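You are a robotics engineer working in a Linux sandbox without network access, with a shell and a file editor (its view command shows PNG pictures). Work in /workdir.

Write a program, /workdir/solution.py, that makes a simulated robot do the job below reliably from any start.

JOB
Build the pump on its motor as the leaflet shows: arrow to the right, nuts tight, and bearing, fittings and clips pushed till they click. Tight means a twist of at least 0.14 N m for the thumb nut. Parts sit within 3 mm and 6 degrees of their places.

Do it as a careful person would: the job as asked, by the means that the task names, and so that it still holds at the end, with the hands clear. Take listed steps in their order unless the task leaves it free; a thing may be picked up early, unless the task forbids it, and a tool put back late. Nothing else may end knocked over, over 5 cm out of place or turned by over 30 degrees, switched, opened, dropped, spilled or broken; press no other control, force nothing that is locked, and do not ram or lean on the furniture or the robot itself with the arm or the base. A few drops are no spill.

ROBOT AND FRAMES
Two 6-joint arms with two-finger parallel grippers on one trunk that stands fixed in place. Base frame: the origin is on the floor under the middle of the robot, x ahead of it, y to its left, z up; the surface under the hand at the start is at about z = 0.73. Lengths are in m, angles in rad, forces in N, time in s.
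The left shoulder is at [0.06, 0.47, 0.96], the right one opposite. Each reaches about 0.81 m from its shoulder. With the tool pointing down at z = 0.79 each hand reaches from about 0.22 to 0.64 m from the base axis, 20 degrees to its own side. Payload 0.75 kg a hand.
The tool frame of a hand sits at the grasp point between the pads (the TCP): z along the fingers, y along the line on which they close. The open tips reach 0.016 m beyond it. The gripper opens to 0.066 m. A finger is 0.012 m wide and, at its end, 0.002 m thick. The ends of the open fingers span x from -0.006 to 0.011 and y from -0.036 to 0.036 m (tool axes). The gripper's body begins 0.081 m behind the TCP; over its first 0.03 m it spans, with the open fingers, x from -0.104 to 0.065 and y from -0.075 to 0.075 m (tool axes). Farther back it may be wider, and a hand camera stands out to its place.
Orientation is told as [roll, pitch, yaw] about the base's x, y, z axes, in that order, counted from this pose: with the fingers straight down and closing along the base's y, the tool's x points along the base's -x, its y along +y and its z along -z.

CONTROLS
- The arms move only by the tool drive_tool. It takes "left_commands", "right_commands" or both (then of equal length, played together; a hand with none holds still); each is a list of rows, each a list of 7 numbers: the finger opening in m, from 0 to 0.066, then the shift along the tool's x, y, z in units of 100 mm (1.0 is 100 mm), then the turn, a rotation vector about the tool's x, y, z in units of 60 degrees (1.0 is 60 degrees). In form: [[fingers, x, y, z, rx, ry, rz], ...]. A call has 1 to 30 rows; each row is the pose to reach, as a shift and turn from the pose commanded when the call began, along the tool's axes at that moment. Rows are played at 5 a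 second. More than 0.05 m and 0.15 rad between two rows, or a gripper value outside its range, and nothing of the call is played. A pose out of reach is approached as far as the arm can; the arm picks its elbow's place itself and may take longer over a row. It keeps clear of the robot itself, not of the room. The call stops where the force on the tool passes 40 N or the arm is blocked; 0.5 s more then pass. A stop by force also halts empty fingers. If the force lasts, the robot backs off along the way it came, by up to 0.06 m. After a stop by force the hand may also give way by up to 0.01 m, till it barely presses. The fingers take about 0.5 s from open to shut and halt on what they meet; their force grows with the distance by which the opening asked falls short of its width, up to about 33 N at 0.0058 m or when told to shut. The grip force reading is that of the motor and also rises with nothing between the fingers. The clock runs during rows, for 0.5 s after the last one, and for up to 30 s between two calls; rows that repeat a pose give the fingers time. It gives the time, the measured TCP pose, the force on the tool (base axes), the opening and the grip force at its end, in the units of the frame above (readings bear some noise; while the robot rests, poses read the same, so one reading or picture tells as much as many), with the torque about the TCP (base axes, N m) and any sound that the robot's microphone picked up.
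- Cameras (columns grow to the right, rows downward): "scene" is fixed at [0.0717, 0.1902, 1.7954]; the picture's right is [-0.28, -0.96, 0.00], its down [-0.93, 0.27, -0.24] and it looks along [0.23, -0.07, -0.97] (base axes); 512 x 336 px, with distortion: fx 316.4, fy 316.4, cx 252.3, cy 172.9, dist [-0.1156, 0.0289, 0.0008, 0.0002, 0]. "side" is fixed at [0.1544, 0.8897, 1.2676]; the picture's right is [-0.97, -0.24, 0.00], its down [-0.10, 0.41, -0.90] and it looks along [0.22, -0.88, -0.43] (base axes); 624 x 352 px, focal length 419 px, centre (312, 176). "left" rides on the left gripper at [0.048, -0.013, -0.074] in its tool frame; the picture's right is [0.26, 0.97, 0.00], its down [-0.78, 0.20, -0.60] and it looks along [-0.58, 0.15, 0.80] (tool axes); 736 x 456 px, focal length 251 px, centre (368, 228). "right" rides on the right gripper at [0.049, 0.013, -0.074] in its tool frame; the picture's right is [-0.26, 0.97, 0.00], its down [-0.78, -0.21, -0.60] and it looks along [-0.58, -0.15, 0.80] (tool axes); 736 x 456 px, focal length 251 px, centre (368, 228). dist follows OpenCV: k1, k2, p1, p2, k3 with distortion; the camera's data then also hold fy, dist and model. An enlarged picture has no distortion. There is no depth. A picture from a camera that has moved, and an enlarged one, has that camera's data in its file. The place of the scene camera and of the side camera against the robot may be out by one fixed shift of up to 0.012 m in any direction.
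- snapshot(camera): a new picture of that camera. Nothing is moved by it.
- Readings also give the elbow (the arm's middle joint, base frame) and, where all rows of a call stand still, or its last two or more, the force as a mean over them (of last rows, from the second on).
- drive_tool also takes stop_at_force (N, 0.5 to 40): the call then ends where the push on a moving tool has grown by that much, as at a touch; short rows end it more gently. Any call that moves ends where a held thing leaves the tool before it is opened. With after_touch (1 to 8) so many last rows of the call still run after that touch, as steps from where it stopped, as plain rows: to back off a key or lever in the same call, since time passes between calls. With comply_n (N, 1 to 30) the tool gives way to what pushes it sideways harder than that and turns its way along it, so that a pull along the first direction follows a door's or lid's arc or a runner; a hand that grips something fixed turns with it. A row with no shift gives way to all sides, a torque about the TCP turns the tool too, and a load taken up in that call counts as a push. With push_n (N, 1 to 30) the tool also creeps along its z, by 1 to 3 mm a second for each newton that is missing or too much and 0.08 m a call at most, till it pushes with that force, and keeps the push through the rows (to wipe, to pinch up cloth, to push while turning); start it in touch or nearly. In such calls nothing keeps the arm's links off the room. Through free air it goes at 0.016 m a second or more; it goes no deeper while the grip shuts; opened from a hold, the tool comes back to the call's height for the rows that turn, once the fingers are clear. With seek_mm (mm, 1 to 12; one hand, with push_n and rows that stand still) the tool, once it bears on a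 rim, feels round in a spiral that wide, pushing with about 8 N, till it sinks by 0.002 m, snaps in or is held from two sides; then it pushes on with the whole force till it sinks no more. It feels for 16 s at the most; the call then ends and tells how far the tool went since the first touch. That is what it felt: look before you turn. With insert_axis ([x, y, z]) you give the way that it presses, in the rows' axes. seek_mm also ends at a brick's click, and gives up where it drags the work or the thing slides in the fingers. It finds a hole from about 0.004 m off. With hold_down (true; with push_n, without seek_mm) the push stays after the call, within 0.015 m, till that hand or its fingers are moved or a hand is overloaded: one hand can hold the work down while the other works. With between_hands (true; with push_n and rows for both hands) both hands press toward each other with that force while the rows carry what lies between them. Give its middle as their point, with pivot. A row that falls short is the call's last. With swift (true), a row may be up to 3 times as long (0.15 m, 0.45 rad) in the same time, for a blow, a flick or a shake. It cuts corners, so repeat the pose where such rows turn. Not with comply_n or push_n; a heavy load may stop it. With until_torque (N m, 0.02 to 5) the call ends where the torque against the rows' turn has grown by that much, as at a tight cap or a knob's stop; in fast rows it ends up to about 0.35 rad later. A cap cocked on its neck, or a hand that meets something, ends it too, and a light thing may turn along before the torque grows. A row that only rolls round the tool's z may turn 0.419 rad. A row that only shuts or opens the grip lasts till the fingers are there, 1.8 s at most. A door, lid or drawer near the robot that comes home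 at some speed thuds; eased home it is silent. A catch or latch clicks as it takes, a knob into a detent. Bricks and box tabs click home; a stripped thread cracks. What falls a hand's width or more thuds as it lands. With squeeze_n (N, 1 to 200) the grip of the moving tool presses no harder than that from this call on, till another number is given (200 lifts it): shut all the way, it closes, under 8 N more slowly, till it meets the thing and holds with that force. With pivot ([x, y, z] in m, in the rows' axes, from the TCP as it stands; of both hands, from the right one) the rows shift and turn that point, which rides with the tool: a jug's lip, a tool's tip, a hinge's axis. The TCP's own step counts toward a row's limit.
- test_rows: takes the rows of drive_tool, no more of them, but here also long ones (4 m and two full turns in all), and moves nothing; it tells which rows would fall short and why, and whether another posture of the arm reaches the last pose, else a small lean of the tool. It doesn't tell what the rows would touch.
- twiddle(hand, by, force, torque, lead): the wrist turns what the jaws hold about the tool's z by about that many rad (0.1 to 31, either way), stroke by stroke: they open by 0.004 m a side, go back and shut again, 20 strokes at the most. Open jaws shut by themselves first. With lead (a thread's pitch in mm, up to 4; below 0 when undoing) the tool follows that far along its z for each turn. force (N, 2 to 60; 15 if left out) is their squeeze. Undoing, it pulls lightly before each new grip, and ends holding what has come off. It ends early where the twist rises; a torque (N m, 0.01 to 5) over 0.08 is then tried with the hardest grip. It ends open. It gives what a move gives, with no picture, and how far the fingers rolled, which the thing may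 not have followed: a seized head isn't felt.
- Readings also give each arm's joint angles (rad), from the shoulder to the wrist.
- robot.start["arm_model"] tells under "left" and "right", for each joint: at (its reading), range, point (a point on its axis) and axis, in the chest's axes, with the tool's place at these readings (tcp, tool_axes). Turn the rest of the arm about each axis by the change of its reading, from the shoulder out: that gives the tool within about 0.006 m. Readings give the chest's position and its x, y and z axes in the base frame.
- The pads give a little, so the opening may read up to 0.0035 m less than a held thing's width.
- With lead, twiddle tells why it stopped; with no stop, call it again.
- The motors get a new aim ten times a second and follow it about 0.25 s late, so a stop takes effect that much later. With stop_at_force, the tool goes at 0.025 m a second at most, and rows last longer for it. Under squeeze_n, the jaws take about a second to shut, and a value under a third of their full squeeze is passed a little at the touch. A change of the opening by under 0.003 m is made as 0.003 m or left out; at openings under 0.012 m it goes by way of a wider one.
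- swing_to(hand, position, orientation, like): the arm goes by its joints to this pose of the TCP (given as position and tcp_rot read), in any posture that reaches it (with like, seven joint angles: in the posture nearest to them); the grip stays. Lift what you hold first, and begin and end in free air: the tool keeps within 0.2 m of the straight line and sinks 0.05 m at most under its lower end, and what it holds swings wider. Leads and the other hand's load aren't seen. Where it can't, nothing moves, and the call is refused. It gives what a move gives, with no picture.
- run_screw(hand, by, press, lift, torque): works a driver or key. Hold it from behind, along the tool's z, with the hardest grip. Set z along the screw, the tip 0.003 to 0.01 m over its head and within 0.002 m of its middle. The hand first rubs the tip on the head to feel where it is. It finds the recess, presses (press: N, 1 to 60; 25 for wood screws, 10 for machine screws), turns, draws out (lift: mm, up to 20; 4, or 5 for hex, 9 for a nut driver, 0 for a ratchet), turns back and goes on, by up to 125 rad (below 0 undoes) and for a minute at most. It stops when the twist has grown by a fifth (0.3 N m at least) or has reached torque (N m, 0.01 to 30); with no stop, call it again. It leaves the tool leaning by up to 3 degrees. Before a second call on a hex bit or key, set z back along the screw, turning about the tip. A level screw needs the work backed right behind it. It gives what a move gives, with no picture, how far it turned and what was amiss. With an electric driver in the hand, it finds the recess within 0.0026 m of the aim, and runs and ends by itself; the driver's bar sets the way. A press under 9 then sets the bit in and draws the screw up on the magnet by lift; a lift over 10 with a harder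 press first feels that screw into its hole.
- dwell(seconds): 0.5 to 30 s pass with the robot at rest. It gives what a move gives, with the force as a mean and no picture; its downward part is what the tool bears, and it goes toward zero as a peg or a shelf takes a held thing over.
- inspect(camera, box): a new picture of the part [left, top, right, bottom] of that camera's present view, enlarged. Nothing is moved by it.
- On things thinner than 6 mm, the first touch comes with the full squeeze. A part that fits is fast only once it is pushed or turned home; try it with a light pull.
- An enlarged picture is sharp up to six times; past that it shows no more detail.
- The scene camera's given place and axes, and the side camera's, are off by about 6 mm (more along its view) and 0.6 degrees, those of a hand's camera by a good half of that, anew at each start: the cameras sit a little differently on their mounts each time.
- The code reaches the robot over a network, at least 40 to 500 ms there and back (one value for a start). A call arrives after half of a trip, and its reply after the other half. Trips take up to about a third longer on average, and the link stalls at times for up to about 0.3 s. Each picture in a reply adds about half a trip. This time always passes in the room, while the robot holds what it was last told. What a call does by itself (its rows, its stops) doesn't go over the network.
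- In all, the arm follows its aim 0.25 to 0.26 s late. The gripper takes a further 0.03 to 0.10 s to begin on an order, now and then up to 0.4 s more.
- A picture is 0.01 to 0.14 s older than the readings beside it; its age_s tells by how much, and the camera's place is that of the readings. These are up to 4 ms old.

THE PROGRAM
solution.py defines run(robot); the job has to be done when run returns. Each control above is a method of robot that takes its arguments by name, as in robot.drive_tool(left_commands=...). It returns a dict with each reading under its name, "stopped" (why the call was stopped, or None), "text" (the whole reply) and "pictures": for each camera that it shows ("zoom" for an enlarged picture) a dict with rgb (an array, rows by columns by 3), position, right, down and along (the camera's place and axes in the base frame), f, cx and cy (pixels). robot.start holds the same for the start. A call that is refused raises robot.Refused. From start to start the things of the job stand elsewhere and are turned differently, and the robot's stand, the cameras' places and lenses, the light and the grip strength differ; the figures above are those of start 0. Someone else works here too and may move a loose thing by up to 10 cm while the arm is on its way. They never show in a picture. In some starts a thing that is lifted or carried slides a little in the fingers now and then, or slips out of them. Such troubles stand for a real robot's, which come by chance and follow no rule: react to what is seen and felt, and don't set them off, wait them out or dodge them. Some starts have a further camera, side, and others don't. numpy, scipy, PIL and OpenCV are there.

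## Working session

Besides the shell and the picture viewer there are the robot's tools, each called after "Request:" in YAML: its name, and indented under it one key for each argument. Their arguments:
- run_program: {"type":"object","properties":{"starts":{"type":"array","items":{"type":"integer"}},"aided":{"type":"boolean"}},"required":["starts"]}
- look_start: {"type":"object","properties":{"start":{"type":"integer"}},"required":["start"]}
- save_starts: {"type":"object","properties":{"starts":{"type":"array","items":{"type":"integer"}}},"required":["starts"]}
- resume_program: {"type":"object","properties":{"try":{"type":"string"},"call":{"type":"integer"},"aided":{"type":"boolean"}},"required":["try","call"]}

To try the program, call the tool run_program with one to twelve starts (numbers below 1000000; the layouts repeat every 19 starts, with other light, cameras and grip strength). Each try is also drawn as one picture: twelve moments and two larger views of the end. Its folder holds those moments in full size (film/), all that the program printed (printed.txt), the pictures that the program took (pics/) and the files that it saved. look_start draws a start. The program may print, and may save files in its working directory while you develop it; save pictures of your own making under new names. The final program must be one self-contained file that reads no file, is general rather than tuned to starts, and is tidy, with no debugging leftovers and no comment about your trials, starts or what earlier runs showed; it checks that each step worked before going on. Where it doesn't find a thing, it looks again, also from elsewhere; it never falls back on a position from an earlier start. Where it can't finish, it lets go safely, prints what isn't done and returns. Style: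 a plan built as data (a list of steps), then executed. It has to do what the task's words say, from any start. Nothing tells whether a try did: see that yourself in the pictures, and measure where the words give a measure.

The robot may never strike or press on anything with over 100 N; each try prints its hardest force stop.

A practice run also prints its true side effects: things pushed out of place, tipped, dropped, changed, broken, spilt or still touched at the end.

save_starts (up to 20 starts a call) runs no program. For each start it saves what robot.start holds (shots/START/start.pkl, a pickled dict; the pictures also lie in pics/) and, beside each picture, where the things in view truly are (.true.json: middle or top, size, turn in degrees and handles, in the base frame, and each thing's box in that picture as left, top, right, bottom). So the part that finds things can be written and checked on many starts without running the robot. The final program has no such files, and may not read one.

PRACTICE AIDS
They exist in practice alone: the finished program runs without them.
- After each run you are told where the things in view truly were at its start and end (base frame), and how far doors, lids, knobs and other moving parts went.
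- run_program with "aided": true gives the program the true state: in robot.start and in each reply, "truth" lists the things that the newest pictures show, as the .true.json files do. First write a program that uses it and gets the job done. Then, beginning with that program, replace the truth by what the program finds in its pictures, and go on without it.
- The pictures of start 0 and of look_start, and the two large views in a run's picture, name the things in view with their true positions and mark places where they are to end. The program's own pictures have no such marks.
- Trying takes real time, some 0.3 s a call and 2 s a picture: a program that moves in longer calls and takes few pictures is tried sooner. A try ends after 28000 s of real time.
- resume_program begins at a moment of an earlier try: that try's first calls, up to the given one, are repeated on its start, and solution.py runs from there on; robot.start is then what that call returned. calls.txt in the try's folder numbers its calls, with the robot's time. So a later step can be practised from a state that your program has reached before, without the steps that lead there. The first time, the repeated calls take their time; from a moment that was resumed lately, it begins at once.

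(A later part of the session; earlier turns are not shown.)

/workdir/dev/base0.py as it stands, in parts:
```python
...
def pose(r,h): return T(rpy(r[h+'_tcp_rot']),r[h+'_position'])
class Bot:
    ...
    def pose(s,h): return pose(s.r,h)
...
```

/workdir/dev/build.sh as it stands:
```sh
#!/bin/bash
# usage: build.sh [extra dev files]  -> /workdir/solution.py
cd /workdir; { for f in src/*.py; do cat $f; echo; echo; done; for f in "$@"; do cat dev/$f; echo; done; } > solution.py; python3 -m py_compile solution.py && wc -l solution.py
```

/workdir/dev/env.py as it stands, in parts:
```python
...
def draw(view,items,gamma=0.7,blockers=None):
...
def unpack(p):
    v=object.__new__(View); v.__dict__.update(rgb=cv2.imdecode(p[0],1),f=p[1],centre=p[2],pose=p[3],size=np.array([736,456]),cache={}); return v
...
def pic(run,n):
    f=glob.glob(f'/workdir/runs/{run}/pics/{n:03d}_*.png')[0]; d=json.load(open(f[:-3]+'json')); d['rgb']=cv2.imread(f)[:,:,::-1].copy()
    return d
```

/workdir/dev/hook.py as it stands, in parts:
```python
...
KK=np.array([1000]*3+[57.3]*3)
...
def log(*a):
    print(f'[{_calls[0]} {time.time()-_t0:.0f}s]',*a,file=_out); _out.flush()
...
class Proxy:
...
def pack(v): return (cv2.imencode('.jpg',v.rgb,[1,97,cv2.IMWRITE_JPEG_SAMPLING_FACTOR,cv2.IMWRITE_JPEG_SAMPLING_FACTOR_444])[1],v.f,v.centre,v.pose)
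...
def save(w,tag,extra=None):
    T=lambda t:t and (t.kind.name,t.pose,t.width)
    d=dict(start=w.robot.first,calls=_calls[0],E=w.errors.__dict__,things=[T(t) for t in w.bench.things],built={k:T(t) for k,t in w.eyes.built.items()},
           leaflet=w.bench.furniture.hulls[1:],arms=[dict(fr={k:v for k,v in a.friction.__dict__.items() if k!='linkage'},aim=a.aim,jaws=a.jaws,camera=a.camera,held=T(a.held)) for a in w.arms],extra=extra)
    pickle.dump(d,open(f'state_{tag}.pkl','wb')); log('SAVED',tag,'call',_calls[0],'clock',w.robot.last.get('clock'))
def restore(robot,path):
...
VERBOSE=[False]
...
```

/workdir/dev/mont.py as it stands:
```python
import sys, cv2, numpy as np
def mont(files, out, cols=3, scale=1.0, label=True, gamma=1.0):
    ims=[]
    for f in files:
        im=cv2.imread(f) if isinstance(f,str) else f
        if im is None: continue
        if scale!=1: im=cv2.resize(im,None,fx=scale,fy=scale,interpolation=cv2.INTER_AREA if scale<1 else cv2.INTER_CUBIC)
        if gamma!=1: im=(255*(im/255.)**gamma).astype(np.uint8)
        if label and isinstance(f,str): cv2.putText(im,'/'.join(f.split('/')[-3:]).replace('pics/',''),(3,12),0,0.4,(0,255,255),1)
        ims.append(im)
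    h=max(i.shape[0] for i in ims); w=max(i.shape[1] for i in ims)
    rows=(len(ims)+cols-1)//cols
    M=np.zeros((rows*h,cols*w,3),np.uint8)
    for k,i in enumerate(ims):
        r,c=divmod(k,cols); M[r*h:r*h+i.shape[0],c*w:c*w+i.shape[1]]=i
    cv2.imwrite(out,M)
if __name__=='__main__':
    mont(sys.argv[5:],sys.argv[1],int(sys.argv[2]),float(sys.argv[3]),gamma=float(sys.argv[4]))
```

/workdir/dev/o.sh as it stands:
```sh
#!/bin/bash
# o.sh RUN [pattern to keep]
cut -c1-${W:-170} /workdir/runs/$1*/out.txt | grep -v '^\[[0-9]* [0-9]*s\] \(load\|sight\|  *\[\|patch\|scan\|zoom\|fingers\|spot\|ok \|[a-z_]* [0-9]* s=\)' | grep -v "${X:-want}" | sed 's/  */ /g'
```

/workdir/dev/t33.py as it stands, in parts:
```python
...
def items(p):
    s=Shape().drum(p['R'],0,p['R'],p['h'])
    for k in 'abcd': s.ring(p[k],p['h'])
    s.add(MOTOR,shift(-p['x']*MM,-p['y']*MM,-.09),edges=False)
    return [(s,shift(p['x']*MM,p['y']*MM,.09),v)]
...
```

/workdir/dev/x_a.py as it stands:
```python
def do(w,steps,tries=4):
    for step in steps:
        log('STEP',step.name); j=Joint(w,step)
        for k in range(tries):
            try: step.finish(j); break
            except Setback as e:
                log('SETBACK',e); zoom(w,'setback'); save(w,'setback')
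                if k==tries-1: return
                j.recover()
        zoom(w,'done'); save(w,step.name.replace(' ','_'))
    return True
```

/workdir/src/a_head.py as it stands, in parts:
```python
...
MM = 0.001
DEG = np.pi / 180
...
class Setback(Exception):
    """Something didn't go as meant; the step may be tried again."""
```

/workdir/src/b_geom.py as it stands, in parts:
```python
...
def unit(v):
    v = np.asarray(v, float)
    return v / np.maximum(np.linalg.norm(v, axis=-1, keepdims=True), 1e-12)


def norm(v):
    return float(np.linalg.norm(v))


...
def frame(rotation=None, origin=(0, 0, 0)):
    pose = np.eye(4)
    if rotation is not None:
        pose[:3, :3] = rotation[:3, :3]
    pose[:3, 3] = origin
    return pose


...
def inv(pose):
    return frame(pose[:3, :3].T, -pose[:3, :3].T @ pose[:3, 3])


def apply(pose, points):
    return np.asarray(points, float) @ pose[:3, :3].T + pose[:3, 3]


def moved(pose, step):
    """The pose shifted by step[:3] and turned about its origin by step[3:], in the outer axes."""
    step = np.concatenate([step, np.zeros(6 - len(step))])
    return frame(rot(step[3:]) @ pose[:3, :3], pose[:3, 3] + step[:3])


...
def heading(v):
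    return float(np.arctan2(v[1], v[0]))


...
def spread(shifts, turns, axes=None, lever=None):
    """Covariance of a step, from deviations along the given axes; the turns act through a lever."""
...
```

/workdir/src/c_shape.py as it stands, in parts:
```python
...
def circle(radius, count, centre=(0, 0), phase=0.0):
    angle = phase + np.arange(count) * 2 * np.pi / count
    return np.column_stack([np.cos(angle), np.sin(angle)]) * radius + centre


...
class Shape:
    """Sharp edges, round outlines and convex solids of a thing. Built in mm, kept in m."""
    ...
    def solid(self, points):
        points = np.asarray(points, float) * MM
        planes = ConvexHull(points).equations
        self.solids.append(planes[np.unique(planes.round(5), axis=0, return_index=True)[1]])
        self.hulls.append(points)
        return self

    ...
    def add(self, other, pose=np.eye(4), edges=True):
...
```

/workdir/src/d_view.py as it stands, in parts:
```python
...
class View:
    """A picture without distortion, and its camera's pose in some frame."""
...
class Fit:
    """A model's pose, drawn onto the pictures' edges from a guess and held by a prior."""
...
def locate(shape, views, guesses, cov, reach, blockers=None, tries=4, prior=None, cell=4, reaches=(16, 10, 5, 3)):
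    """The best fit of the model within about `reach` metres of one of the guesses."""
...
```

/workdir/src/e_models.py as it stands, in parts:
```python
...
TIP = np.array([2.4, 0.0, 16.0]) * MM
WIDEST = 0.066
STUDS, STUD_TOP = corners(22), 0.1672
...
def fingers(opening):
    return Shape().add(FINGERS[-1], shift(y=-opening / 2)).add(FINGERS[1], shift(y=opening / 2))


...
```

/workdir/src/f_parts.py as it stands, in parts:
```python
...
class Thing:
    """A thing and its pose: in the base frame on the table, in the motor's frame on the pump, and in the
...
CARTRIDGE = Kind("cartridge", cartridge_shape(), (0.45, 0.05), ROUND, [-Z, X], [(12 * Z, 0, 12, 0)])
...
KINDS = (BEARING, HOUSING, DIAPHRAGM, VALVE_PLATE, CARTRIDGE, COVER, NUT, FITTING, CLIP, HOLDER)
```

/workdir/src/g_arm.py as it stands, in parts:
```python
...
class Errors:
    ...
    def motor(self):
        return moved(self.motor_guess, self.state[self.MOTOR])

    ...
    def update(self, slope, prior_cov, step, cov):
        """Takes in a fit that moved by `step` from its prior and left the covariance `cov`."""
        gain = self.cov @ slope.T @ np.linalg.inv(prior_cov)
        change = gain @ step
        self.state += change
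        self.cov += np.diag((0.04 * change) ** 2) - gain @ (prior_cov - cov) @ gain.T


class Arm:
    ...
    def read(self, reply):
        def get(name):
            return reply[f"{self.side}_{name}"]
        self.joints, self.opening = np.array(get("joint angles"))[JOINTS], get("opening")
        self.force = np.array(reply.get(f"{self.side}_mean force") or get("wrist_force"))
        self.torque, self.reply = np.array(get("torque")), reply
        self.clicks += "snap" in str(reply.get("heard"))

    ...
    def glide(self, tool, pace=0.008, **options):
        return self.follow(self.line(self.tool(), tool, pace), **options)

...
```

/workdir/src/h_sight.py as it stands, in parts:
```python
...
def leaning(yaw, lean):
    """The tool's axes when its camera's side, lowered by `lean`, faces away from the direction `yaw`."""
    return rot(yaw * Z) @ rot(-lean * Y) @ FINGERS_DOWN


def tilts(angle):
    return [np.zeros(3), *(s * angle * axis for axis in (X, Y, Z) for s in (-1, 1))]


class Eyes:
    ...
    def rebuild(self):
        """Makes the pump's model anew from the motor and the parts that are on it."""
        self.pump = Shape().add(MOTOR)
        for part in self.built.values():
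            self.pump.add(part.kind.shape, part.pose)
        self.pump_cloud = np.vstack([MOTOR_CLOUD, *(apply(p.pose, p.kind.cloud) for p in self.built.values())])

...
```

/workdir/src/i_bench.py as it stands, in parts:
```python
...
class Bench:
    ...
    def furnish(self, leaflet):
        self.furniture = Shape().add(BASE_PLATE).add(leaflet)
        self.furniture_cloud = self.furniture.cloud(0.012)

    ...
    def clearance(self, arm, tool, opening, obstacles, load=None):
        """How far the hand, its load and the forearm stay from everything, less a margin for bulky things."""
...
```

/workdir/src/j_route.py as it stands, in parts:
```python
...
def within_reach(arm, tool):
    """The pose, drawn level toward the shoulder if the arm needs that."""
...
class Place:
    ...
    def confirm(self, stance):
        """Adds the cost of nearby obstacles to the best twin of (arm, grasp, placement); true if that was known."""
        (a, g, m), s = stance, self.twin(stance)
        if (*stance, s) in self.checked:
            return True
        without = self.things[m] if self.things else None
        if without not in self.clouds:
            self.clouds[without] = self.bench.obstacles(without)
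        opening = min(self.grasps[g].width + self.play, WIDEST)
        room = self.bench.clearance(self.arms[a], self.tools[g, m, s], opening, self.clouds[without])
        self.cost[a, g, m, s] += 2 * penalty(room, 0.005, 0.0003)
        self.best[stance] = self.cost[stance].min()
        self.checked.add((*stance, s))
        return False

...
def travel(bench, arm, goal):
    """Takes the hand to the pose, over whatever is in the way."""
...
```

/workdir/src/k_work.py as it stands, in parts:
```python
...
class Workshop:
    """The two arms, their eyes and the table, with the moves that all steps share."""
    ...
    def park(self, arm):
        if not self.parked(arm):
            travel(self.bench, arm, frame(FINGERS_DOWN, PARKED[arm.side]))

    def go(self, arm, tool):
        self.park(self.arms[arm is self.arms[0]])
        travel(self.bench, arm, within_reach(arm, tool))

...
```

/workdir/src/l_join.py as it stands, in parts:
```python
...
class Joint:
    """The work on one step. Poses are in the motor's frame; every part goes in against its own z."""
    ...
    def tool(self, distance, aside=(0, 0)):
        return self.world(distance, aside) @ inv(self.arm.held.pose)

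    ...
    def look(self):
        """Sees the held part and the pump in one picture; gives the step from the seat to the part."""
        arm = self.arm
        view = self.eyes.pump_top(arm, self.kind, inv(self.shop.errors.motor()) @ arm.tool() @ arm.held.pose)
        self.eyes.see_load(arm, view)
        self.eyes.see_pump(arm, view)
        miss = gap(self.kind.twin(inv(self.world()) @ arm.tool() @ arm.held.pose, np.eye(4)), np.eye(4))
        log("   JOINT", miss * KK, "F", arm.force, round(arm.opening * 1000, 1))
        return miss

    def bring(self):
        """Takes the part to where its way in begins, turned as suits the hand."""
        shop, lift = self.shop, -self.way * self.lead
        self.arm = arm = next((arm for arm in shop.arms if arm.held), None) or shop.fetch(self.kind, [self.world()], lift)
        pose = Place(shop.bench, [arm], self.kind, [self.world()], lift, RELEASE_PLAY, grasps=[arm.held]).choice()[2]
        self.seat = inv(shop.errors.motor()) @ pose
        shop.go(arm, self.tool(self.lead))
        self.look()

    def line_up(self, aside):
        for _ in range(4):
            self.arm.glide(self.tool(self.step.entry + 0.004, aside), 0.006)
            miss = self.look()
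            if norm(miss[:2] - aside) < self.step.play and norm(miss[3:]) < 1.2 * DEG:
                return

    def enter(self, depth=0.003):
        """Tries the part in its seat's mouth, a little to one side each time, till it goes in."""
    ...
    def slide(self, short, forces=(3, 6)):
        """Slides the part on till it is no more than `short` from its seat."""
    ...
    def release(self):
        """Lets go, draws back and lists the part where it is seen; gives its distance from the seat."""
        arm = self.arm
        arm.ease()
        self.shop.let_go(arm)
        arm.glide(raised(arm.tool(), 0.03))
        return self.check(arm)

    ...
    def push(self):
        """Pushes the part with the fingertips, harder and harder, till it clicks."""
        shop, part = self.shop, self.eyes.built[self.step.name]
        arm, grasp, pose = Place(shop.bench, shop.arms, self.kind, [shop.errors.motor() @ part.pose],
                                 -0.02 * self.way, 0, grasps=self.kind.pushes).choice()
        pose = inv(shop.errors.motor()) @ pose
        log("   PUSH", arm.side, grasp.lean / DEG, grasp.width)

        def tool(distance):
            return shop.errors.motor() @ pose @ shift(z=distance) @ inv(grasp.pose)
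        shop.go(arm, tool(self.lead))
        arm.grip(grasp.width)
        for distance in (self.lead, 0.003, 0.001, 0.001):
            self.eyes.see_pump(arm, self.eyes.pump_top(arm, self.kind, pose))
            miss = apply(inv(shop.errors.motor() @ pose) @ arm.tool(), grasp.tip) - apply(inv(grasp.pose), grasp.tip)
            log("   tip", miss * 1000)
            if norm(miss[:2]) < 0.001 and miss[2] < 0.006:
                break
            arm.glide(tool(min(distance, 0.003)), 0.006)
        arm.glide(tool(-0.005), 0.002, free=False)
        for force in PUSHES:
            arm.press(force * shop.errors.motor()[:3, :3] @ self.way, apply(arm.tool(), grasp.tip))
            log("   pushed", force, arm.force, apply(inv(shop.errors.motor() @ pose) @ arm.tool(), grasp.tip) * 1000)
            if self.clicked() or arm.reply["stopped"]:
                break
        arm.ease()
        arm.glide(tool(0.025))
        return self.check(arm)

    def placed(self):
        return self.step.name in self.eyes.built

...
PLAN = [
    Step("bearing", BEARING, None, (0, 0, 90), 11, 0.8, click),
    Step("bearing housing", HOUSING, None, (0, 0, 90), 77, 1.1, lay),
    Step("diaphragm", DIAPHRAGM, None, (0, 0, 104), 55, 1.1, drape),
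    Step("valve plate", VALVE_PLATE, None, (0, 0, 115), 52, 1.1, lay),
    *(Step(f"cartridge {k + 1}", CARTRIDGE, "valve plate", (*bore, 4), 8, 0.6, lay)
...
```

```bash
cd /workdir; dev/o.sh 024
```

```text
[183 128s] STEP diaphragm
[183 128s] LEG diaphragm left 30 True 0.89 [611.08 382.3 735.88] [457.07 0.57 836.19]
[190 140s] miss [13.81 0.08 23.98]
[192 142s] miss [ 0.06 -1.26 0.68]
[193 144s] grip 0.0563 1.3
[195 148s] held [-1. 1.42 1.97 0.29 -0.64 0.19] [-0.94 0.13 2.65 0.63 -0.72 0.07]
[197 156s] JOINT [-0.79 1.87 69.71 0.32 -0.41 0.04] F [0.2 1. 0.4] 56.3
[199 159s] JOINT [ 1.73 -1.03 58.6 -0.26 -0.36 0.15] F [-1.7 2.8 0. ] 56.3
[201 162s] JOINT [ 0.15 -0.73 59.33 -0.02 0.1 0.19] F [-1.3 1.2 -0.7] 56.3
[203 165s] JOINT [ 1.45 -1.85 52.04 -0.91 -2.6 0.24] F [-1.2 0.8 -0.1] 56.3
[205 170s] JOINT [ 0.18 -0.96 49.44 6.02 1.25 0.07] F [ 1.5 -2.1 0.7] 56.3
[207 174s] JOINT [ 0.68 -1.06 12.88 -0.54 1.01 -0.04] F [ 1.7 -1.3 -1.7] 56.7
[209 180s] JOINT [ 0.26 -2.52 8.85 -3.3 0.22 -0.21] F [-2. 3.6 2.3] 56.3
[211 184s] JOINT [ 0.32 -3.04 8.27 -2.51 0.42 -0.18] F [0.47 0.32 9.94] 56.3
[214 190s] JOINT [ 0.44 -3.06 8.8 -2.33 1.33 -0.12] F [-0.6 -0.4 0.3] 56.3
[217 194s] CHECK diaphragm [-0.21 -0.48 0.82 -0.32 0.03 -0.14]
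[218 194s] SAVED diaphragm call 218 clock None
[218 194s] STEP valve plate
[218 194s] LEG valve plate left 22 True 0.47 [374.88 146.16 736.16] [456.73 0.97 847.16]
[225 204s] miss [ 8.67 -1.65 24.13]
[227 207s] miss [0.07 0.18 0.41]
[228 208s] grip 0.057 32.9
[230 212s] held [-0.01 -0.35 0.06 -0.01 -0.02 -0.01] [ 0.08 -0.17 0.47 -0.07 0.15 -0.08]
[232 219s] JOINT [-0.52 1.83 67.67 0.34 0.07 -0.12] F [-1.1 2. -1.1] 57.0
[234 222s] JOINT [-0.07 0.72 54.42 0.21 0.28 0.01] F [-2.8 2.6 -1.5] 56.7
[236 227s] JOINT [ 1.38 -0.43 50.29 -0.17 -0.46 0.04] F [ 1.4 -0.2 -0.3] 57.0
[238 231s] JOINT [ 0.81 -0.7 49.64 -0.42 -0.1 0.23] F [-0.8 0.3 4.4] 56.7
[240 234s] JOINT [ 0.07 0.6 55.11 -0.03 0.03 0.1 ] F [-1.1 1.5 0.4] 56.7
[242 239s] JOINT [ 1.15 -0.88 49.82 -0.14 -0.24 0.11] F [ 0.2 -0.1 3.1] 56.7
[244 242s] JOINT [ 0.23 0.53 48.4 -0.21 -0.17 0.12] F [-4.3 3.5 -0.5] 56.7
[246 247s] JOINT [-0.38 0.52 11.09 0.11 0.18 0.12] F [-0.9 -0.4 0. ] 56.7
[248 252s] JOINT [ 0.72 -0.68 1.42 -0.11 -0.07 0.16] F [-0.3 -0.2 3.8] 56.7
[250 258s] JOINT [ 0.63 -0.68 1.26 -0.15 -0.05 0.19] F [-0.13 -0.16 8.52] 56.7
[253 265s] JOINT [ 0.75 -0.72 1.38 -0.18 -0.48 -0.02] F [-1.4 1. 0.2] 56.7
[256 270s] CHECK valve plate [-0.55 -0.2 0.19 0.02 0.07 0. ]
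[257 271s] SAVED valve_plate call 257 clock None
[257 271s] STEP cartridge 1
[257 272s] LEG cartridge left 30 True 1.47 [537.83 154.38 738.2 ] [472.3 0.79 851.17]
[266 285s] miss [11.77 -0.87 21.65]
[268 288s] miss [-0.44 0.1 -0.02]
[269 290s] grip 0.0101 33.8
[271 293s] held [-1.07 0.09 -0.02 -0.8 -5.12 0.39] [-1.54 0.21 -0.02 -0.89 -5.3 0.43]
[273 299s] JOINT [-4.08 -4.42 56.58 -0.41 0.22 -0. ] F [0.7 0.3 0. ] 10.1
[275 303s] JOINT [ 1.32 -0.44 9.34 -1.58 -0.01 0. ] F [ 2.4 -3.6 -0.7] 10.1
[277 307s] JOINT [ 1. 0.76 10.33 3.2 0.23 0. ] F [ 3.1 -3.1 -0.4] 10.1
[279 310s] JOINT [ 0.98 0.21 13.41 0.97 0.04 -0. ] F [-0.4 1.5 -1.6] 10.5
[281 313s] JOINT [ 1.3 -0.64 11.57 0.31 -0.15 0. ] F [ 1.8 -1.3 -1.5] 10.1
[283 321s] JOINT [ 1.79 -0.95 5.41 -0.41 0. 0. ] F [ 1.5 -1.4 2. ] 10.1
[285 331s] JOINT [ 2.13 -1.34 5.11 0.72 -0.67 0. ] F [ 0.2 -1. 2.5] 10.1
[287 337s] JOINT [ 2.27 2.78 11.6 0.32 -0.06 -0. ] F [ 0.1 0.1 -2.4] 10.1
[289 340s] JOINT [ 2.25 0.84 11.73 -0. -0.09 -0. ] F [ 3.4 -2.7 -0.8] 10.1
[291 344s] JOINT [ 2.26 1.28 11.56 0.21 -0.24 0. ] F [ 2.4 -0.5 -0.3] 10.1
[293 347s] JOINT [ 2.08 2.03 12.5 -0.26 -0.21 0. ] F [ 0.5 -0.1 -0.4] 10.5
[295 353s] JOINT [ 2.29 0.33 5.5 -0.39 0.19 -0. ] F [ 1.9 -0.9 2.6] 10.1
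[297 362s] JOINT [ 2.24 -0.11 5.37 1.53 -0.21 0. ] F [ 0.5 -0.6 -1. ] 10.1
[299 367s] JOINT [ 2.27 0.15 11.16 0.52 -0.2 -0. ] F [ 2.8 -2. -0.7] 10.1
[301 370s] JOINT [ 2.31 0.43 12.78 -0.16 0.03 -0. ] F [ 3.6 -2.1 -1.6] 10.1
[303 374s] JOINT [ 2.38 1.56 12.34 -0.04 -0.22 -0. ] F [ 3.1 -1.4 -0.9] 10.1
[305 377s] JOINT [ 2.31 1.72 13.19 0.32 0.1 -0. ] F [1.4 0. 0.2] 10.1
[307 381s] JOINT [ 2.31 0.18 5.64 -0.45 -0.09 0. ] F [ 0.7 0.6 -0.4] 10.1
[309 388s] JOINT [ 2.46 -0.15 5.26 -0.51 -0.27 -0. ] F [-0.1 -0.3 0.5] 10.1
[311 394s] JOINT [ 2.48 2.23 9.53 0.19 0.27 -0. ] F [ 5.4 -2.3 -0.9] 10.1
[313 397s] JOINT [ 2.42 2.58 10.49 -0.11 0.27 0. ] F [ 4.4 -3.3 -1.8] 10.1
[315 400s] JOINT [ 2.89 2.71 11.74 -0.08 0.33 0. ] F [ 4. -1.2 -1.1] 10.1
[317 403s] JOINT [ 2.87 2.92 11.73 -0.08 -0.19 -0. ] F [ 4.7 -2.3 0.1] 10.1
[319 407s] JOINT [ 2.94 1.25 7.09 -0.17 -0.87 -0. ] F [ 3.3 -1.8 0. ] 10.1
[321 410s] JOINT [ 2.87 1.32 6.62 -0.38 -0.89 0. ] F [1.1 0.2 0.6] 10.1
[323 414s] JOINT [ 2.52 2.25 12.85 0.27 0.06 0. ] F [ 2. 0.8 -2.7] 10.1
[325 417s] JOINT [ 2.42 1.06 11.81 -0.25 -0.2 -0. ] F [ 3. -0.9 -2.1] 10.1
[327 421s] JOINT [ 2.46 1.18 11.8 -0.04 -0.03 0. ] F [ 3.4 -0.4 -0.4] 10.1
[329 424s] JOINT [ 2.57 1.03 12.83 0.09 -0.19 0. ] F [ 3.9 -1.7 -0.2] 10.1
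[331 428s] JOINT [ 2.26 -0.09 7.77 -0.26 -0.23 -0. ] F [1.8 0.4 0.1] 10.1
[333 434s] JOINT [ 2.46 -1.12 5.44 -0.92 -0.43 -0. ] F [ 4.2 -2.4 0. ] 10.1
[335 437s] JOINT [ 2.39 2.42 10.41 0.5 0.28 0. ] F [ 6.6 -3.8 -3.4] 10.1
[337 441s] JOINT [ 2.61 2.16 11.59 -0.15 -0.13 0. ] F [ 3.2 -1.4 -1.6] 10.1
[339 444s] JOINT [ 2.54 2.37 12.69 -0.28 0.19 0. ] F [ 4. -1.2 -2.4] 10.1
[341 446s] JOINT [ 2.8 2.37 12.82 -0.09 0.18 0. ] F [ 4.7 -2.1 -1.7] 10.1
[343 450s] JOINT [ 2.86 1.1 7.66 -0.23 -0.68 0. ] F [ 5.7 -1.6 0.9] 10.1
[345 454s] JOINT [ 2.76 0.89 6.37 -0.31 -0.8 -0. ] F [ 3.5 -1.4 0.4] 10.1
[347 457s] JOINT [ 2.61 1.78 11.28 0.05 -0.2 0. ] F [ 7.1 -2.7 -2.5] 10.1
[349 460s] JOINT [ 2.67 1.86 11.8 -0.09 -0.02 -0. ] F [ 7.2 -3.1 -2.1] 10.1
[351 463s] JOINT [ 2.65 2.34 12. 0.07 -0.01 0. ] F [ 4.3 0.3 -3.2] 10.1
[353 466s] JOINT [ 2.51 2.02 11.74 0.03 -0.03 0. ] F [ 5.3 -3.3 0. ] 10.1
[355 471s] JOINT [ 2.63 1.4 9.04 -0.12 -0.7 0. ] F [ 4.3 -2.1 -2.9] 10.1
[357 477s] JOINT [ 2.39 0.49 5.52 -0.49 -0.41 -0. ] F [ 4. -0.6 1.3] 10.1
[357 477s] SETBACK the cartridge 1 doesn't go in
[358 480s] SAVED setback call 358 clock None
[362 492s] JOINT [-10.93 -4.63 59.03 0.68 0.72 -0. ] F [-0.8 2.3 -0.2] 10.1
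[364 497s] JOINT [-9.54 -6.79 14.47 -0.13 0.64 -0. ] F [-1.1 1.1 -0.6] 10.1
[366 500s] JOINT [-8.32 -7.6 13.51 -0.38 0.16 0. ] F [ 0.6 -3.1 0.8] 10.1
[368 503s] JOINT [-8.41 -7.28 13.58 -0.24 0.22 -0. ] F [ 1.3 -3.6 -0.3] 10.1
[370 506s] JOINT [-7.7 -7.5 13.59 -0.46 0.06 0. ] F [ 1.7 -4.1 2.3] 10.1
[372 511s] JOINT [-6.91 -8.77 12.31 -0.93 -0.35 0. ] F [-1.1 -2.4 2.7] 10.1
[374 516s] JOINT [ -6.36 -10.61 11.11 -1.51 -0.55 -0. ] F [ 0.1 -3.4 3. ] 10.5
[376 520s] JOINT [-8.67 -6.68 13.99 -0.12 0.17 -0. ] F [ 0.1 -2.4 0.3] 10.5
[378 523s] JOINT [-8.17 -6.8 13.7 -0.1 0.3 0. ] F [-0.7 -1.9 2.4] 10.5
[380 526s] JOINT [-7.31 -7.41 13.59 -0.42 0.03 -0. ] F [-0.2 -4.9 0.7] 10.5
[382 529s] JOINT [-7.3 -7.06 13.63 -0.31 0.16 -0. ] F [ 0. -2.8 0.8] 10.5
[384 533s] JOINT [-4.98 -9.73 11.98 -1.27 -0.38 -0. ] F [-0.3 -4.7 5.8] 10.5
[386 538s] JOINT [ -4.47 -10.71 10.91 -1.26 -0.74 -0. ] F [ 0.4 -5.7 5.2] 10.5
[388 541s] JOINT [-6.54 -7.32 13.65 -0.39 0.14 -0. ] F [-0.5 -5.4 2. ] 10.5
[390 545s] JOINT [-5.71 -7.3 13.74 -0.47 0.13 0. ] F [ 0.4 -4.7 3.4] 10.5
[392 548s] JOINT [-5.91 -7.04 13.76 -0.45 0.03 -0. ] F [-0.8 -4.8 1.1] 10.5
[394 551s] JOINT [-5.75 -7.15 13.86 -0.34 -0.03 0. ] F [-0.7 -6.1 1.8] 10.5
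[396 555s] JOINT [-4. -8.44 12.83 -1.02 -0.36 0. ] F [-1.4 -4.6 6.2] 10.5
[398 560s] JOINT [-2.95 -9.34 12.18 -1.36 -0.71 0. ] F [-0.8 -6.2 6.3] 10.5
[400 563s] JOINT [-4.31 -6.24 14.7 -0.74 -0.28 0. ] F [ 0.5 -6. 2.1] 10.5
[402 566s] JOINT [-4.6 -5.79 15. -0.57 -0.13 -0. ] F [-0.6 -5.9 1.6] 10.5
[404 570s] JOINT [-4.78 -5.73 15.09 -0.38 -0.17 -0. ] F [ 0.1 -6.3 1.4] 10.5
[406 574s] JOINT [-4.61 -5.76 15.37 -0.65 -0.24 -0. ] F [ 0.9 -5.8 5.4] 10.5
[408 578s] JOINT [-3.7 -6.73 14.47 -0.97 -0.54 -0. ] F [-2.9 -4.5 7.8] 10.5
[410 583s] JOINT [-2.77 -7.75 14.01 -1.51 -1.02 -0. ] F [ 1.2 -8.3 8.6] 10.5
[412 587s] JOINT [-3.69 -6.1 14.65 -0.34 0.09 0. ] F [ 1.5 -6.6 2.4] 10.5
[414 590s] JOINT [-3.84 -5.71 15.07 -0.44 -0.27 0. ] F [ 1.4 -7.3 1. ] 10.5
[416 593s] JOINT [-3.93 -5.77 15.29 -0.47 -0.16 0. ] F [ 1.9 -7.9 4.3] 10.5
[418 596s] JOINT [-3.95 -5.68 15.19 -0.34 -0.22 -0. ] F [ 1.3 -7.8 5.4] 10.5
[420 600s] JOINT [-2.62 -7.23 13.86 -0.88 -0.4 0. ] F [-0.7 -7.8 8.8] 10.5
[422 605s] JOINT [-1.74 -8.36 13.06 -1.51 -0.89 0. ] F [ 1.3 -8.3 8.9] 10.5
[424 608s] JOINT [-2.97 -6.52 14.35 -0.56 -0.27 -0. ] F [ 4.7 -12.4 2.3] 10.5
[426 612s] JOINT [-3.35 -5.53 15.35 -0.41 -0.39 0. ] F [ 3.2 -10.7 2.7] 10.5
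[428 615s] JOINT [-3.32 -5.41 15.22 -0.52 -0.2 -0. ] F [ 1.7 -10.1 2.7] 10.5
[430 618s] JOINT [-3.31 -5.5 15.41 -0.51 -0.14 -0. ] F [ 2.8 -11.1 3.2] 10.5
[432 623s] JOINT [-2.77 -6.77 14.53 -1. -0.48 0. ] F [-0.2 -9. 9.5] 10.5
[434 628s] JOINT [-2.56 -7.05 14.56 -1.45 -0.8 -0. ] F [-2.4 -8.4 9.9] 10.5
[436 631s] JOINT [-2.9 -5.95 14.65 -0.44 -0.34 -0. ] F [ 6.4 -12.4 6.3] 10.5
[438 634s] JOINT [-4.08 -5.12 15.68 -0.49 -0.5 0. ] F [ 3.1 -11.3 4.5] 10.5
[440 637s] JOINT [-4.22 -5.05 15.56 -0.25 0.13 -0. ] F [ 1.7 -9. 4.4] 10.5
[442 640s] JOINT [-3.91 -4.94 15.8 -0.34 -0.47 0. ] F [ 2.3 -10.9 2.6] 10.5
[444 644s] JOINT [-3.54 -6.28 15.17 -1. -0.24 -0. ] F [-0.7 -7.6 10.6] 10.5
[446 648s] JOINT [-3.22 -6.28 15.29 -1.23 -0.61 0. ] F [-3.4 -7.3 11.5] 10.5
[446 648s] SETBACK the cartridge 1 doesn't go in
[447 649s] SAVED setback call 447 clock None
```

```bash
cd /workdir; grep '^\[\(211\|273\|275\|285\|293\|358\|364\) ' runs/024_start0/out.txt | grep 'load\|sight\|zoom' | cut -c1-100
```

```text
[211 184s] load 20 s=0.64 z=0.5 n=667 [ 4.59  0.29 17.24]
[211 184s] sight 21 s=0.63 z=1.5 n=480 [456.7    0.59 732.1 ]
[273 299s] load 65 s=0.56 z=0.4 n=69 [ 6.58  0.2  26.65]
[273 299s] sight 66 s=0.70 z=1.8 n=635 [457.5    0.86 733.31]
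[275 303s] load 67 s=0.58 z=1.3 n=74 [ 6.13  0.28 27.93]
[275 303s] sight 68 s=0.59 z=1.8 n=775 [457.5    1.18 732.95]
[285 331s] load 77 s=0.65 z=0.5 n=72 [ 5.81  0.71 29.91]
[285 331s] sight 78 s=0.60 z=0.9 n=721 [456.62   1.29 731.95]
[293 347s] load 85 s=0.65 z=0.2 n=75 [ 5.87  0.67 29.89]
[293 347s] sight 86 s=0.64 z=1.4 n=736 [456.72   1.61 731.81]
[358 480s] zoom 151 setback
[364 496s] load 154 s=0.68 z=0.3 n=73 [ 6.57  0.57 29.35]
[364 497s] sight 155 s=0.68 z=1.5 n=748 [457.63   1.29 733.62]
```

```bash
cd /workdir; python3 dev/mont.py dev/m.png 3 0.6 1 runs/024_start0/fits/{0020,0065,0085,0086,0151,0154}*.jpg
```

```text
(no output)
```

View /workdir/dev/m.png

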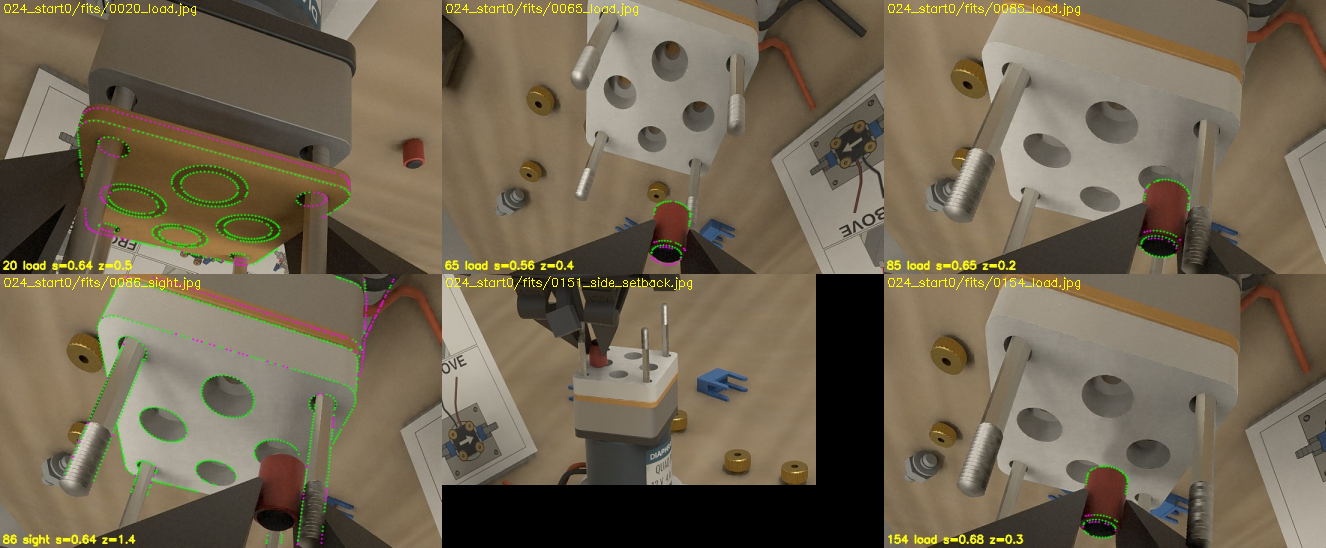

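```bash
cd /workdir/dev; ls ../runs/024_start0/pics | grep png | sed -n '38,60p' | tr '\n' ' '; cat >> env.py <<'E'
KN={k.name:k for k in KINDS}
def trace_move(*a): pass
def state(path):
    class R: pass
    d=pickle.load(open(path,'rb')); r=R(); r.start=d['start']; w=Workshop(r); T=lambda t:t and Thing(KN[t[0]],t[1],t[2])
    w.errors.__dict__.update(d['E']); w.bench.things=[T(t) for t in d['things']]; w.eyes.built={k:T(t) for k,t in d['built'].items()}; w.eyes.rebuild()
    if d['leaflet']: w.bench.furnish(Shape().solid(d['leaflet'][0]/MM))
    for a,x in zip(w.arms,d['arms']): a.friction.__dict__.update(x['fr']); a.aim,a.jaws,a.camera,a.held=x['aim'],x['jaws'],x['camera'],T(x['held'])
    return w
def on_pump(w,run,n,shape=None):
    """view posed in the motor frame"""
    v=View(pic(run,n)); M=w.errors.motor()
    f=locate(shape or w.eyes.pump,[v],[moved(M,(0,0,0,*t)) for t in tilts(4*DEG)],spread(.03,5*DEG),.04,tries=6)
    return v.placed(inv(f.pose)@v.pose),f.support
E
cat > t37.py <<'E'
from env import *
w=state('../runs/024_start0/state_valve_plate.pkl'); arm=w.arms[0]
import glob
ns=sorted(int(os.path.basename(f)[:3]) for f in glob.glob('../runs/024_start0/pics/*.png'))
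calls=[l.split() for l in open('../runs/024_start0/calls.txt')]
ims=[]
for n in ns[52:56]:
    v,s=on_pump(w,'024_start0',n); tool=v.pose@inv(arm.camera); F=fingers(.0101)
    out=[]
    for st in STUDS:
        pts=np.array([(*p,z) for p in circle(2.3,12,st) for z in np.arange(127,166,1.)])*MM; loc=apply(inv(tool),pts)
        d=np.array([(p[:,:3]@loc.T+p[:,3:]).max(0) for p in F.solids]).min(0); out.append((round(d.min()*1000,1),(loc[d.argmin()]*1000).round(0).tolist()))
    print(n,round(s,2),apply(tool,TIP)*1000,heading(tool[:3,1])/DEG,out)
E
python3 t37.py
```

```text
307_zoom.png 308_zoom.png 309_zoom.png 311_zoom.png 314_zoom.png 317_zoom.png 319_zoom.png 321_zoom.png 323_zoom.png 325_zoom.png 327_zoom.png 330_zoom.png 332_zoom.png 334_zoom.png 336_zoom.png 338_zoom.png 340_zoom.png 342_zoom.png 344_zoom.png 346_zoom.png 348_zoom.png 351_zoom.png 353_zoom.png 338 0.57 [ 17.334   4.862 144.496] 0.1566505467015745 [(np.float64(0.3), [11.0, 7.0, -3.0]), (np.float64(17.4), [8.0, -37.0, -10.0]), (np.float64(26.0), [-31.0, -37.0, 12.0]), (np.float64(18.3), [-16.0, 5.0, 34.0])]
340 0.59 [ 17.278   5.354 145.399] -0.17258089311803498 [(np.float64(0.3), [11.0, 7.0, -2.0]), (np.float64(17.9), [7.0, -37.0, -9.0]), (np.float64(26.3), [-31.0, -37.0, 13.0]), (np.float64(18.7), [-16.0, 5.0, 35.0])]
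342 0.54 [ 17.254   4.111 138.105] 0.10547368023684828 [(np.float64(0.3), [11.0, 7.0, -4.0]), (np.float64(15.1), [5.0, -37.0, -16.0]), (np.float64(24.3), [-32.0, -38.0, 6.0]), (np.float64(17.5), [-15.0, 5.0, 33.0])]
344 0.56 [ 17.206   3.473 137.964] -0.027229712677503192 [(np.float64(0.3), [11.0, 7.0, -5.0]), (np.float64(14.7), [5.0, -37.0, -16.0]), (np.float64(23.9), [-32.0, -37.0, 6.0]), (np.float64(16.9), [-15.0, 5.0, 33.0])]
```

```bash
cd /workdir; python3 - <<'E'
s=open('src/j_route.py').read()
s=s.replace('''        opening = min(self.grasps[g].width + self.play, WIDEST)
        room = self.bench.clearance(self.arms[a], self.tools[g, m, s], opening, self.clouds[without])
''','''        width = self.grasps[g].width
        room = min(self.bench.clearance(self.arms[a], self.tools[g, m, s], opening, self.clouds[without])
                   for opening in {min(width + self.play, WIDEST), width - 0.002 * (self.play > 0)})
''')
open('src/j_route.py','w').write(s)
s=open('src/l_join.py').read()
s=s.replace('''        shop.go(arm, self.tool(self.lead))
        self.look()
''','''        shop.go(arm, self.tool(self.lead))
        for _ in range(3):
            if norm(self.look()[:2]) < 0.0025:
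                return
            arm.glide(self.tool(self.lead))
        raise Setback(f"the {self.step.name} can't be held over its place")
''').replace("self.tool(self.step.entry + 0.004, aside), 0.006)","self.tool(self.step.entry + 0.004, aside), 0.006, free=False)")
s=s.replace("arm.glide(tool(min(distance, 0.003)), 0.006)","arm.glide(tool(min(distance, 0.003)), 0.006, free=False)")
s=s.replace('''        log("   JOINT", miss * KK, "F", arm.force, round(arm.opening * 1000, 1))''','''        log("   J", (miss * KK).round(1), "F", arm.force.round())''')
open('src/l_join.py','w').write(s)
E
cat >> dev/x_a.py <<'E'
def other_views(w,arm,point,tag,looks=((0,.9,.17),(.7,.8,.17),(-.6,.7,.18)),r=.045,own=True):
    o=w.arms[arm is w.arms[0]]; V=[]
    pts=point+np.array([(x,y,z) for x in(-1,1) for y in(-1,1) for z in(-1,1)])*r*.6
    if own: v=arm.look(pts,.003); V.append(pack(v.placed(inv(w.errors.motor())@arm.tool()@v.pose)))
    for yaw,lean,d in looks:
        axes=leaning(heading(point-o.linkage.shoulder)+yaw*o.outward,lean); ray=axes@o.camera[:3,:3]@unit([0,-.42,1])
        try: travel(w.bench,o,within_reach(o,frame(axes,point-ray*d-axes@o.camera[:3,3])))
        except Setback as e: log(e); continue
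        v=o.look(pts,.003); V.append(pack(v.placed(inv(w.errors.motor())@o.tool()@v.pose)))
    pickle.dump((V,arm.held and inv(w.errors.motor())@arm.tool()@arm.held.pose),open(f'views_{tag}.pkl','wb')); w.park(o)
E
cat > dev/x_t.py <<'E'
def run(robot):
    w,_=restore(Proxy(robot),'/workdir/runs/024_start0/state_valve_plate.pkl'); VERBOSE[0]=True
    j=Joint(w,PLAN[4]); j.bring(); log(inv(w.errors.motor())@j.arm.tool()); j.line_up(np.zeros(2)); save(w,'cart_held',(j.arm.side,j.seat))
    other_views(w,j.arm,apply(w.errors.motor(),.125*Z),'cart',((0,1.1,.22),(.7,1.,.22),(-.6,1.,.22)))
    j.look(); j.enter(); j.slide(.001); j.release(); save(w,'cartridge_1')
E
dev/build.sh hook.py x_a.py x_t.py
```

```text
1909 solution.py
```

Request:
resume_program:
  try: "024_start0"
  call: 257

```text
start 0: the program ran to its end; ended at 585 s after 51 calls; force stops 0; side effects: none; picture: runs/025_start0/film.png
truly, at the start (base frame, m): bearing housing middle [0.259, 0.318, 0.741], turned -129.0 degrees; pump diaphragm middle [0.614, 0.382, 0.735], turned 68.0 degrees; valve plate middle [0.376, 0.145, 0.736], turned -18.0 degrees; valve cartridge middle [0.248, 0.166, 0.739], turned -177.0 degrees; valve cartridge middle [0.295, 0.192, 0.739], turned 119.0 degrees; valve cartridge middle [0.541, 0.153, 0.739], turned 93.0 degrees; valve cartridge middle [0.386, -0.007, 0.736], turned -105.0 degrees; pump cover middle [0.27, -0.081, 0.745], turned -123.0 degrees; drive bearing middle [0.349, -0.015, 0.737], turned 174.0 degrees; thumb nut middle [0.363, -0.102, 0.737], turned 104.0 degrees; thumb nut middle [0.344, -0.186, 0.737], turned 27.0 degrees; thumb nut middle [0.477, -0.168, 0.737], turned -171.0 degrees; thumb nut middle [0.41, -0.11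, 0.737], turned 145.0 degrees; port fitting middle [0.505, 0.257, 0.742], turned 76.0 degrees; port clip middle [0.561, -0.21, 0.737], turned 168.0 degrees; port fitting middle [0.311, -0.244, 0.742], turned 54.0 degrees
truly, at the end (base frame, m): bearing housing middle [0.46, -0.001, 0.833], turned -90.0 degrees; pump diaphragm middle [0.459, 0.0, 0.842], turned 0.0 degrees; valve plate middle [0.46, -0.001, 0.854], turned 0.0 degrees; valve cartridge middle [0.248, 0.166, 0.739], turned -177.0 degrees; valve cartridge middle [0.295, 0.192, 0.739], turned 119.0 degrees; valve cartridge middle [0.476, 0.0, 0.862], turned 164.0 degrees; valve cartridge middle [0.386, -0.007, 0.736], turned -105.0 degrees; pump cover middle [0.27, -0.081, 0.745], turned -123.0 degrees; thumb nut middle [0.363, -0.102, 0.737], turned 104.0 degrees; thumb nut middle [0.344, -0.186, 0.737], turned 27.0 degrees; thumb nut middle [0.477, -0.168, 0.737], turned -171.0 degrees; thumb nut middle [0.41, -0.11, 0.737], turned 145.0 degrees; port fitting middle [0.505, 0.257, 0.742], turned 76.0 degrees; port clip middle [0.561, -0.21, 0.737], turned 168.0 degrees; port fitting middle [0.311, -0.244, 0.742], turned 54.0 degrees; port clip middle [0.459, -0.249, 0.737], turned -25.0 degrees
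```

```bash
cd /workdir; dev/o.sh 025 | head -50
```

```text
[257 121s] LEG cartridge left 30 True 2.06 [537.83 154.38 738.2 ] [472.3 0.79 851.17]
[266 135s] miss [12.17 -0.58 21.98]
[268 137s] miss [ 0.39 -0.43 -0.63]
[269 138s] grip 0.0101 33.3
[271 142s] held [-1.2 0.46 0.03 -0.47 -5.03 0.21] [-0.8 0.03 -0.61 -0.44 -4.94 0.2 ]
[273 150s] J [-0.5 1.3 56.6 -1.6 -0.4 -0. ] F [-1. 3. -0.]
[273 150s] [[-0.91 0. 0.43 0.01]
 [ 0. 1. -0. -0. ]
 [-0.43 -0. -0.91 0.2 ]
 [ 0. 0. 0. 1. ]]
[275 155s] J [-1. -0.3 10.7 0.3 -0.2 0. ] F [-2. 0. -1.]
[277 158s] J [-0.1 -0.6 12.6 0.1 0.1 -0. ] F [ 0. 0. -1.]
[277 158s] SAVED cart_held call 277 clock None
[288 200s] J [-0.1 -0.6 12.6 2.4 0.6 0. ] F [ 0. 0. -1.]
[290 204s] J [-0.9 -2.4 10.6 0.6 0.6 0. ] F [ 1. -2. 1.]
[292 207s] J [ 2.8 -4. 12.1 0.3 -0.1 0. ] F [-1. 3. -0.]
[294 211s] J [-0.1 -1.9 10.2 0.2 0.3 0. ] F [-0. 0. -0.]
[296 214s] J [ 0.2 -2.6 10.4 -0.3 0.1 -0. ] F [ 2. -2. -0.]
[298 222s] J [ 0.2 -2.8 4.5 -0.3 0.2 0. ] F [0. 1. 0.]
[300 233s] J [ 0.3 -3.3 4.2 -0.2 0.3 -0. ] F [-1. 2. -0.]
[302 245s] J [ 0.4 -2.9 1.9 0.6 0.8 0. ] F [0. 1. 4.]
[305 266s] J [ 0.9 -3.2 -1.2 1.4 2. -0. ] F [ 0. 1. -0.]
[308 271s] CHECK cartridge 1 [ 0.2 -0.7 -0.09 2.65 2.05 -0. ]
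[308 271s] SAVED cartridge_1 call 308 clock None
```

```bash
cd /workdir/dev; cat > t38.py <<'E'
from env import *
w=state('../runs/025_start0/state_cart_held.pkl'); V,held=pickle.load(open('../runs/025_start0/views_cart.pkl','rb')); V=[unpack(v) for v in V]
print(held[:3,3]*1000)
for i,v in enumerate(V):
    f=locate(w.eyes.pump,[v],[np.eye(4)],spread(.003,1*DEG),.004); V[i]=v.placed(inv(f.pose)@v.pose); print(round(f.support,2),V[i].pose[:3,3])
tool=V[0].pose@inv(w.arms[0].camera); B=Shape().add(fingers(.0101),tool,edges=False)
f=Fit(CARTRIDGE.shape,V[1:],held,held,spread(.003,3*DEG),B,(16,10,5,3)); print(f.support,f.pose[:3,3]*1000)
pickle.dump(([(v.rgb,v.f,v.centre,v.pose) for v in V],f.pose,tool),open('cart.pkl','wb'))
ims=[draw(v,[(w.eyes.pump,np.eye(4)),(CARTRIDGE.shape,f.pose)],.7,B) for v in V]
cv2.imwrite('m.png',np.vstack([np.hstack(ims[:2]),np.hstack(ims[2:4])]))
E
python3 t38.py
```

```text
[ 16.035  -0.299 131.617]
0.55 [-0.062 -0.012  0.205]
0.56 [-0.135 -0.155  0.187]
0.58 [-0.215 -0.025  0.201]
0.56 [-0.027 -0.192  0.199]
0.2830821038150709 [ 16.176   1.538 132.119]
```

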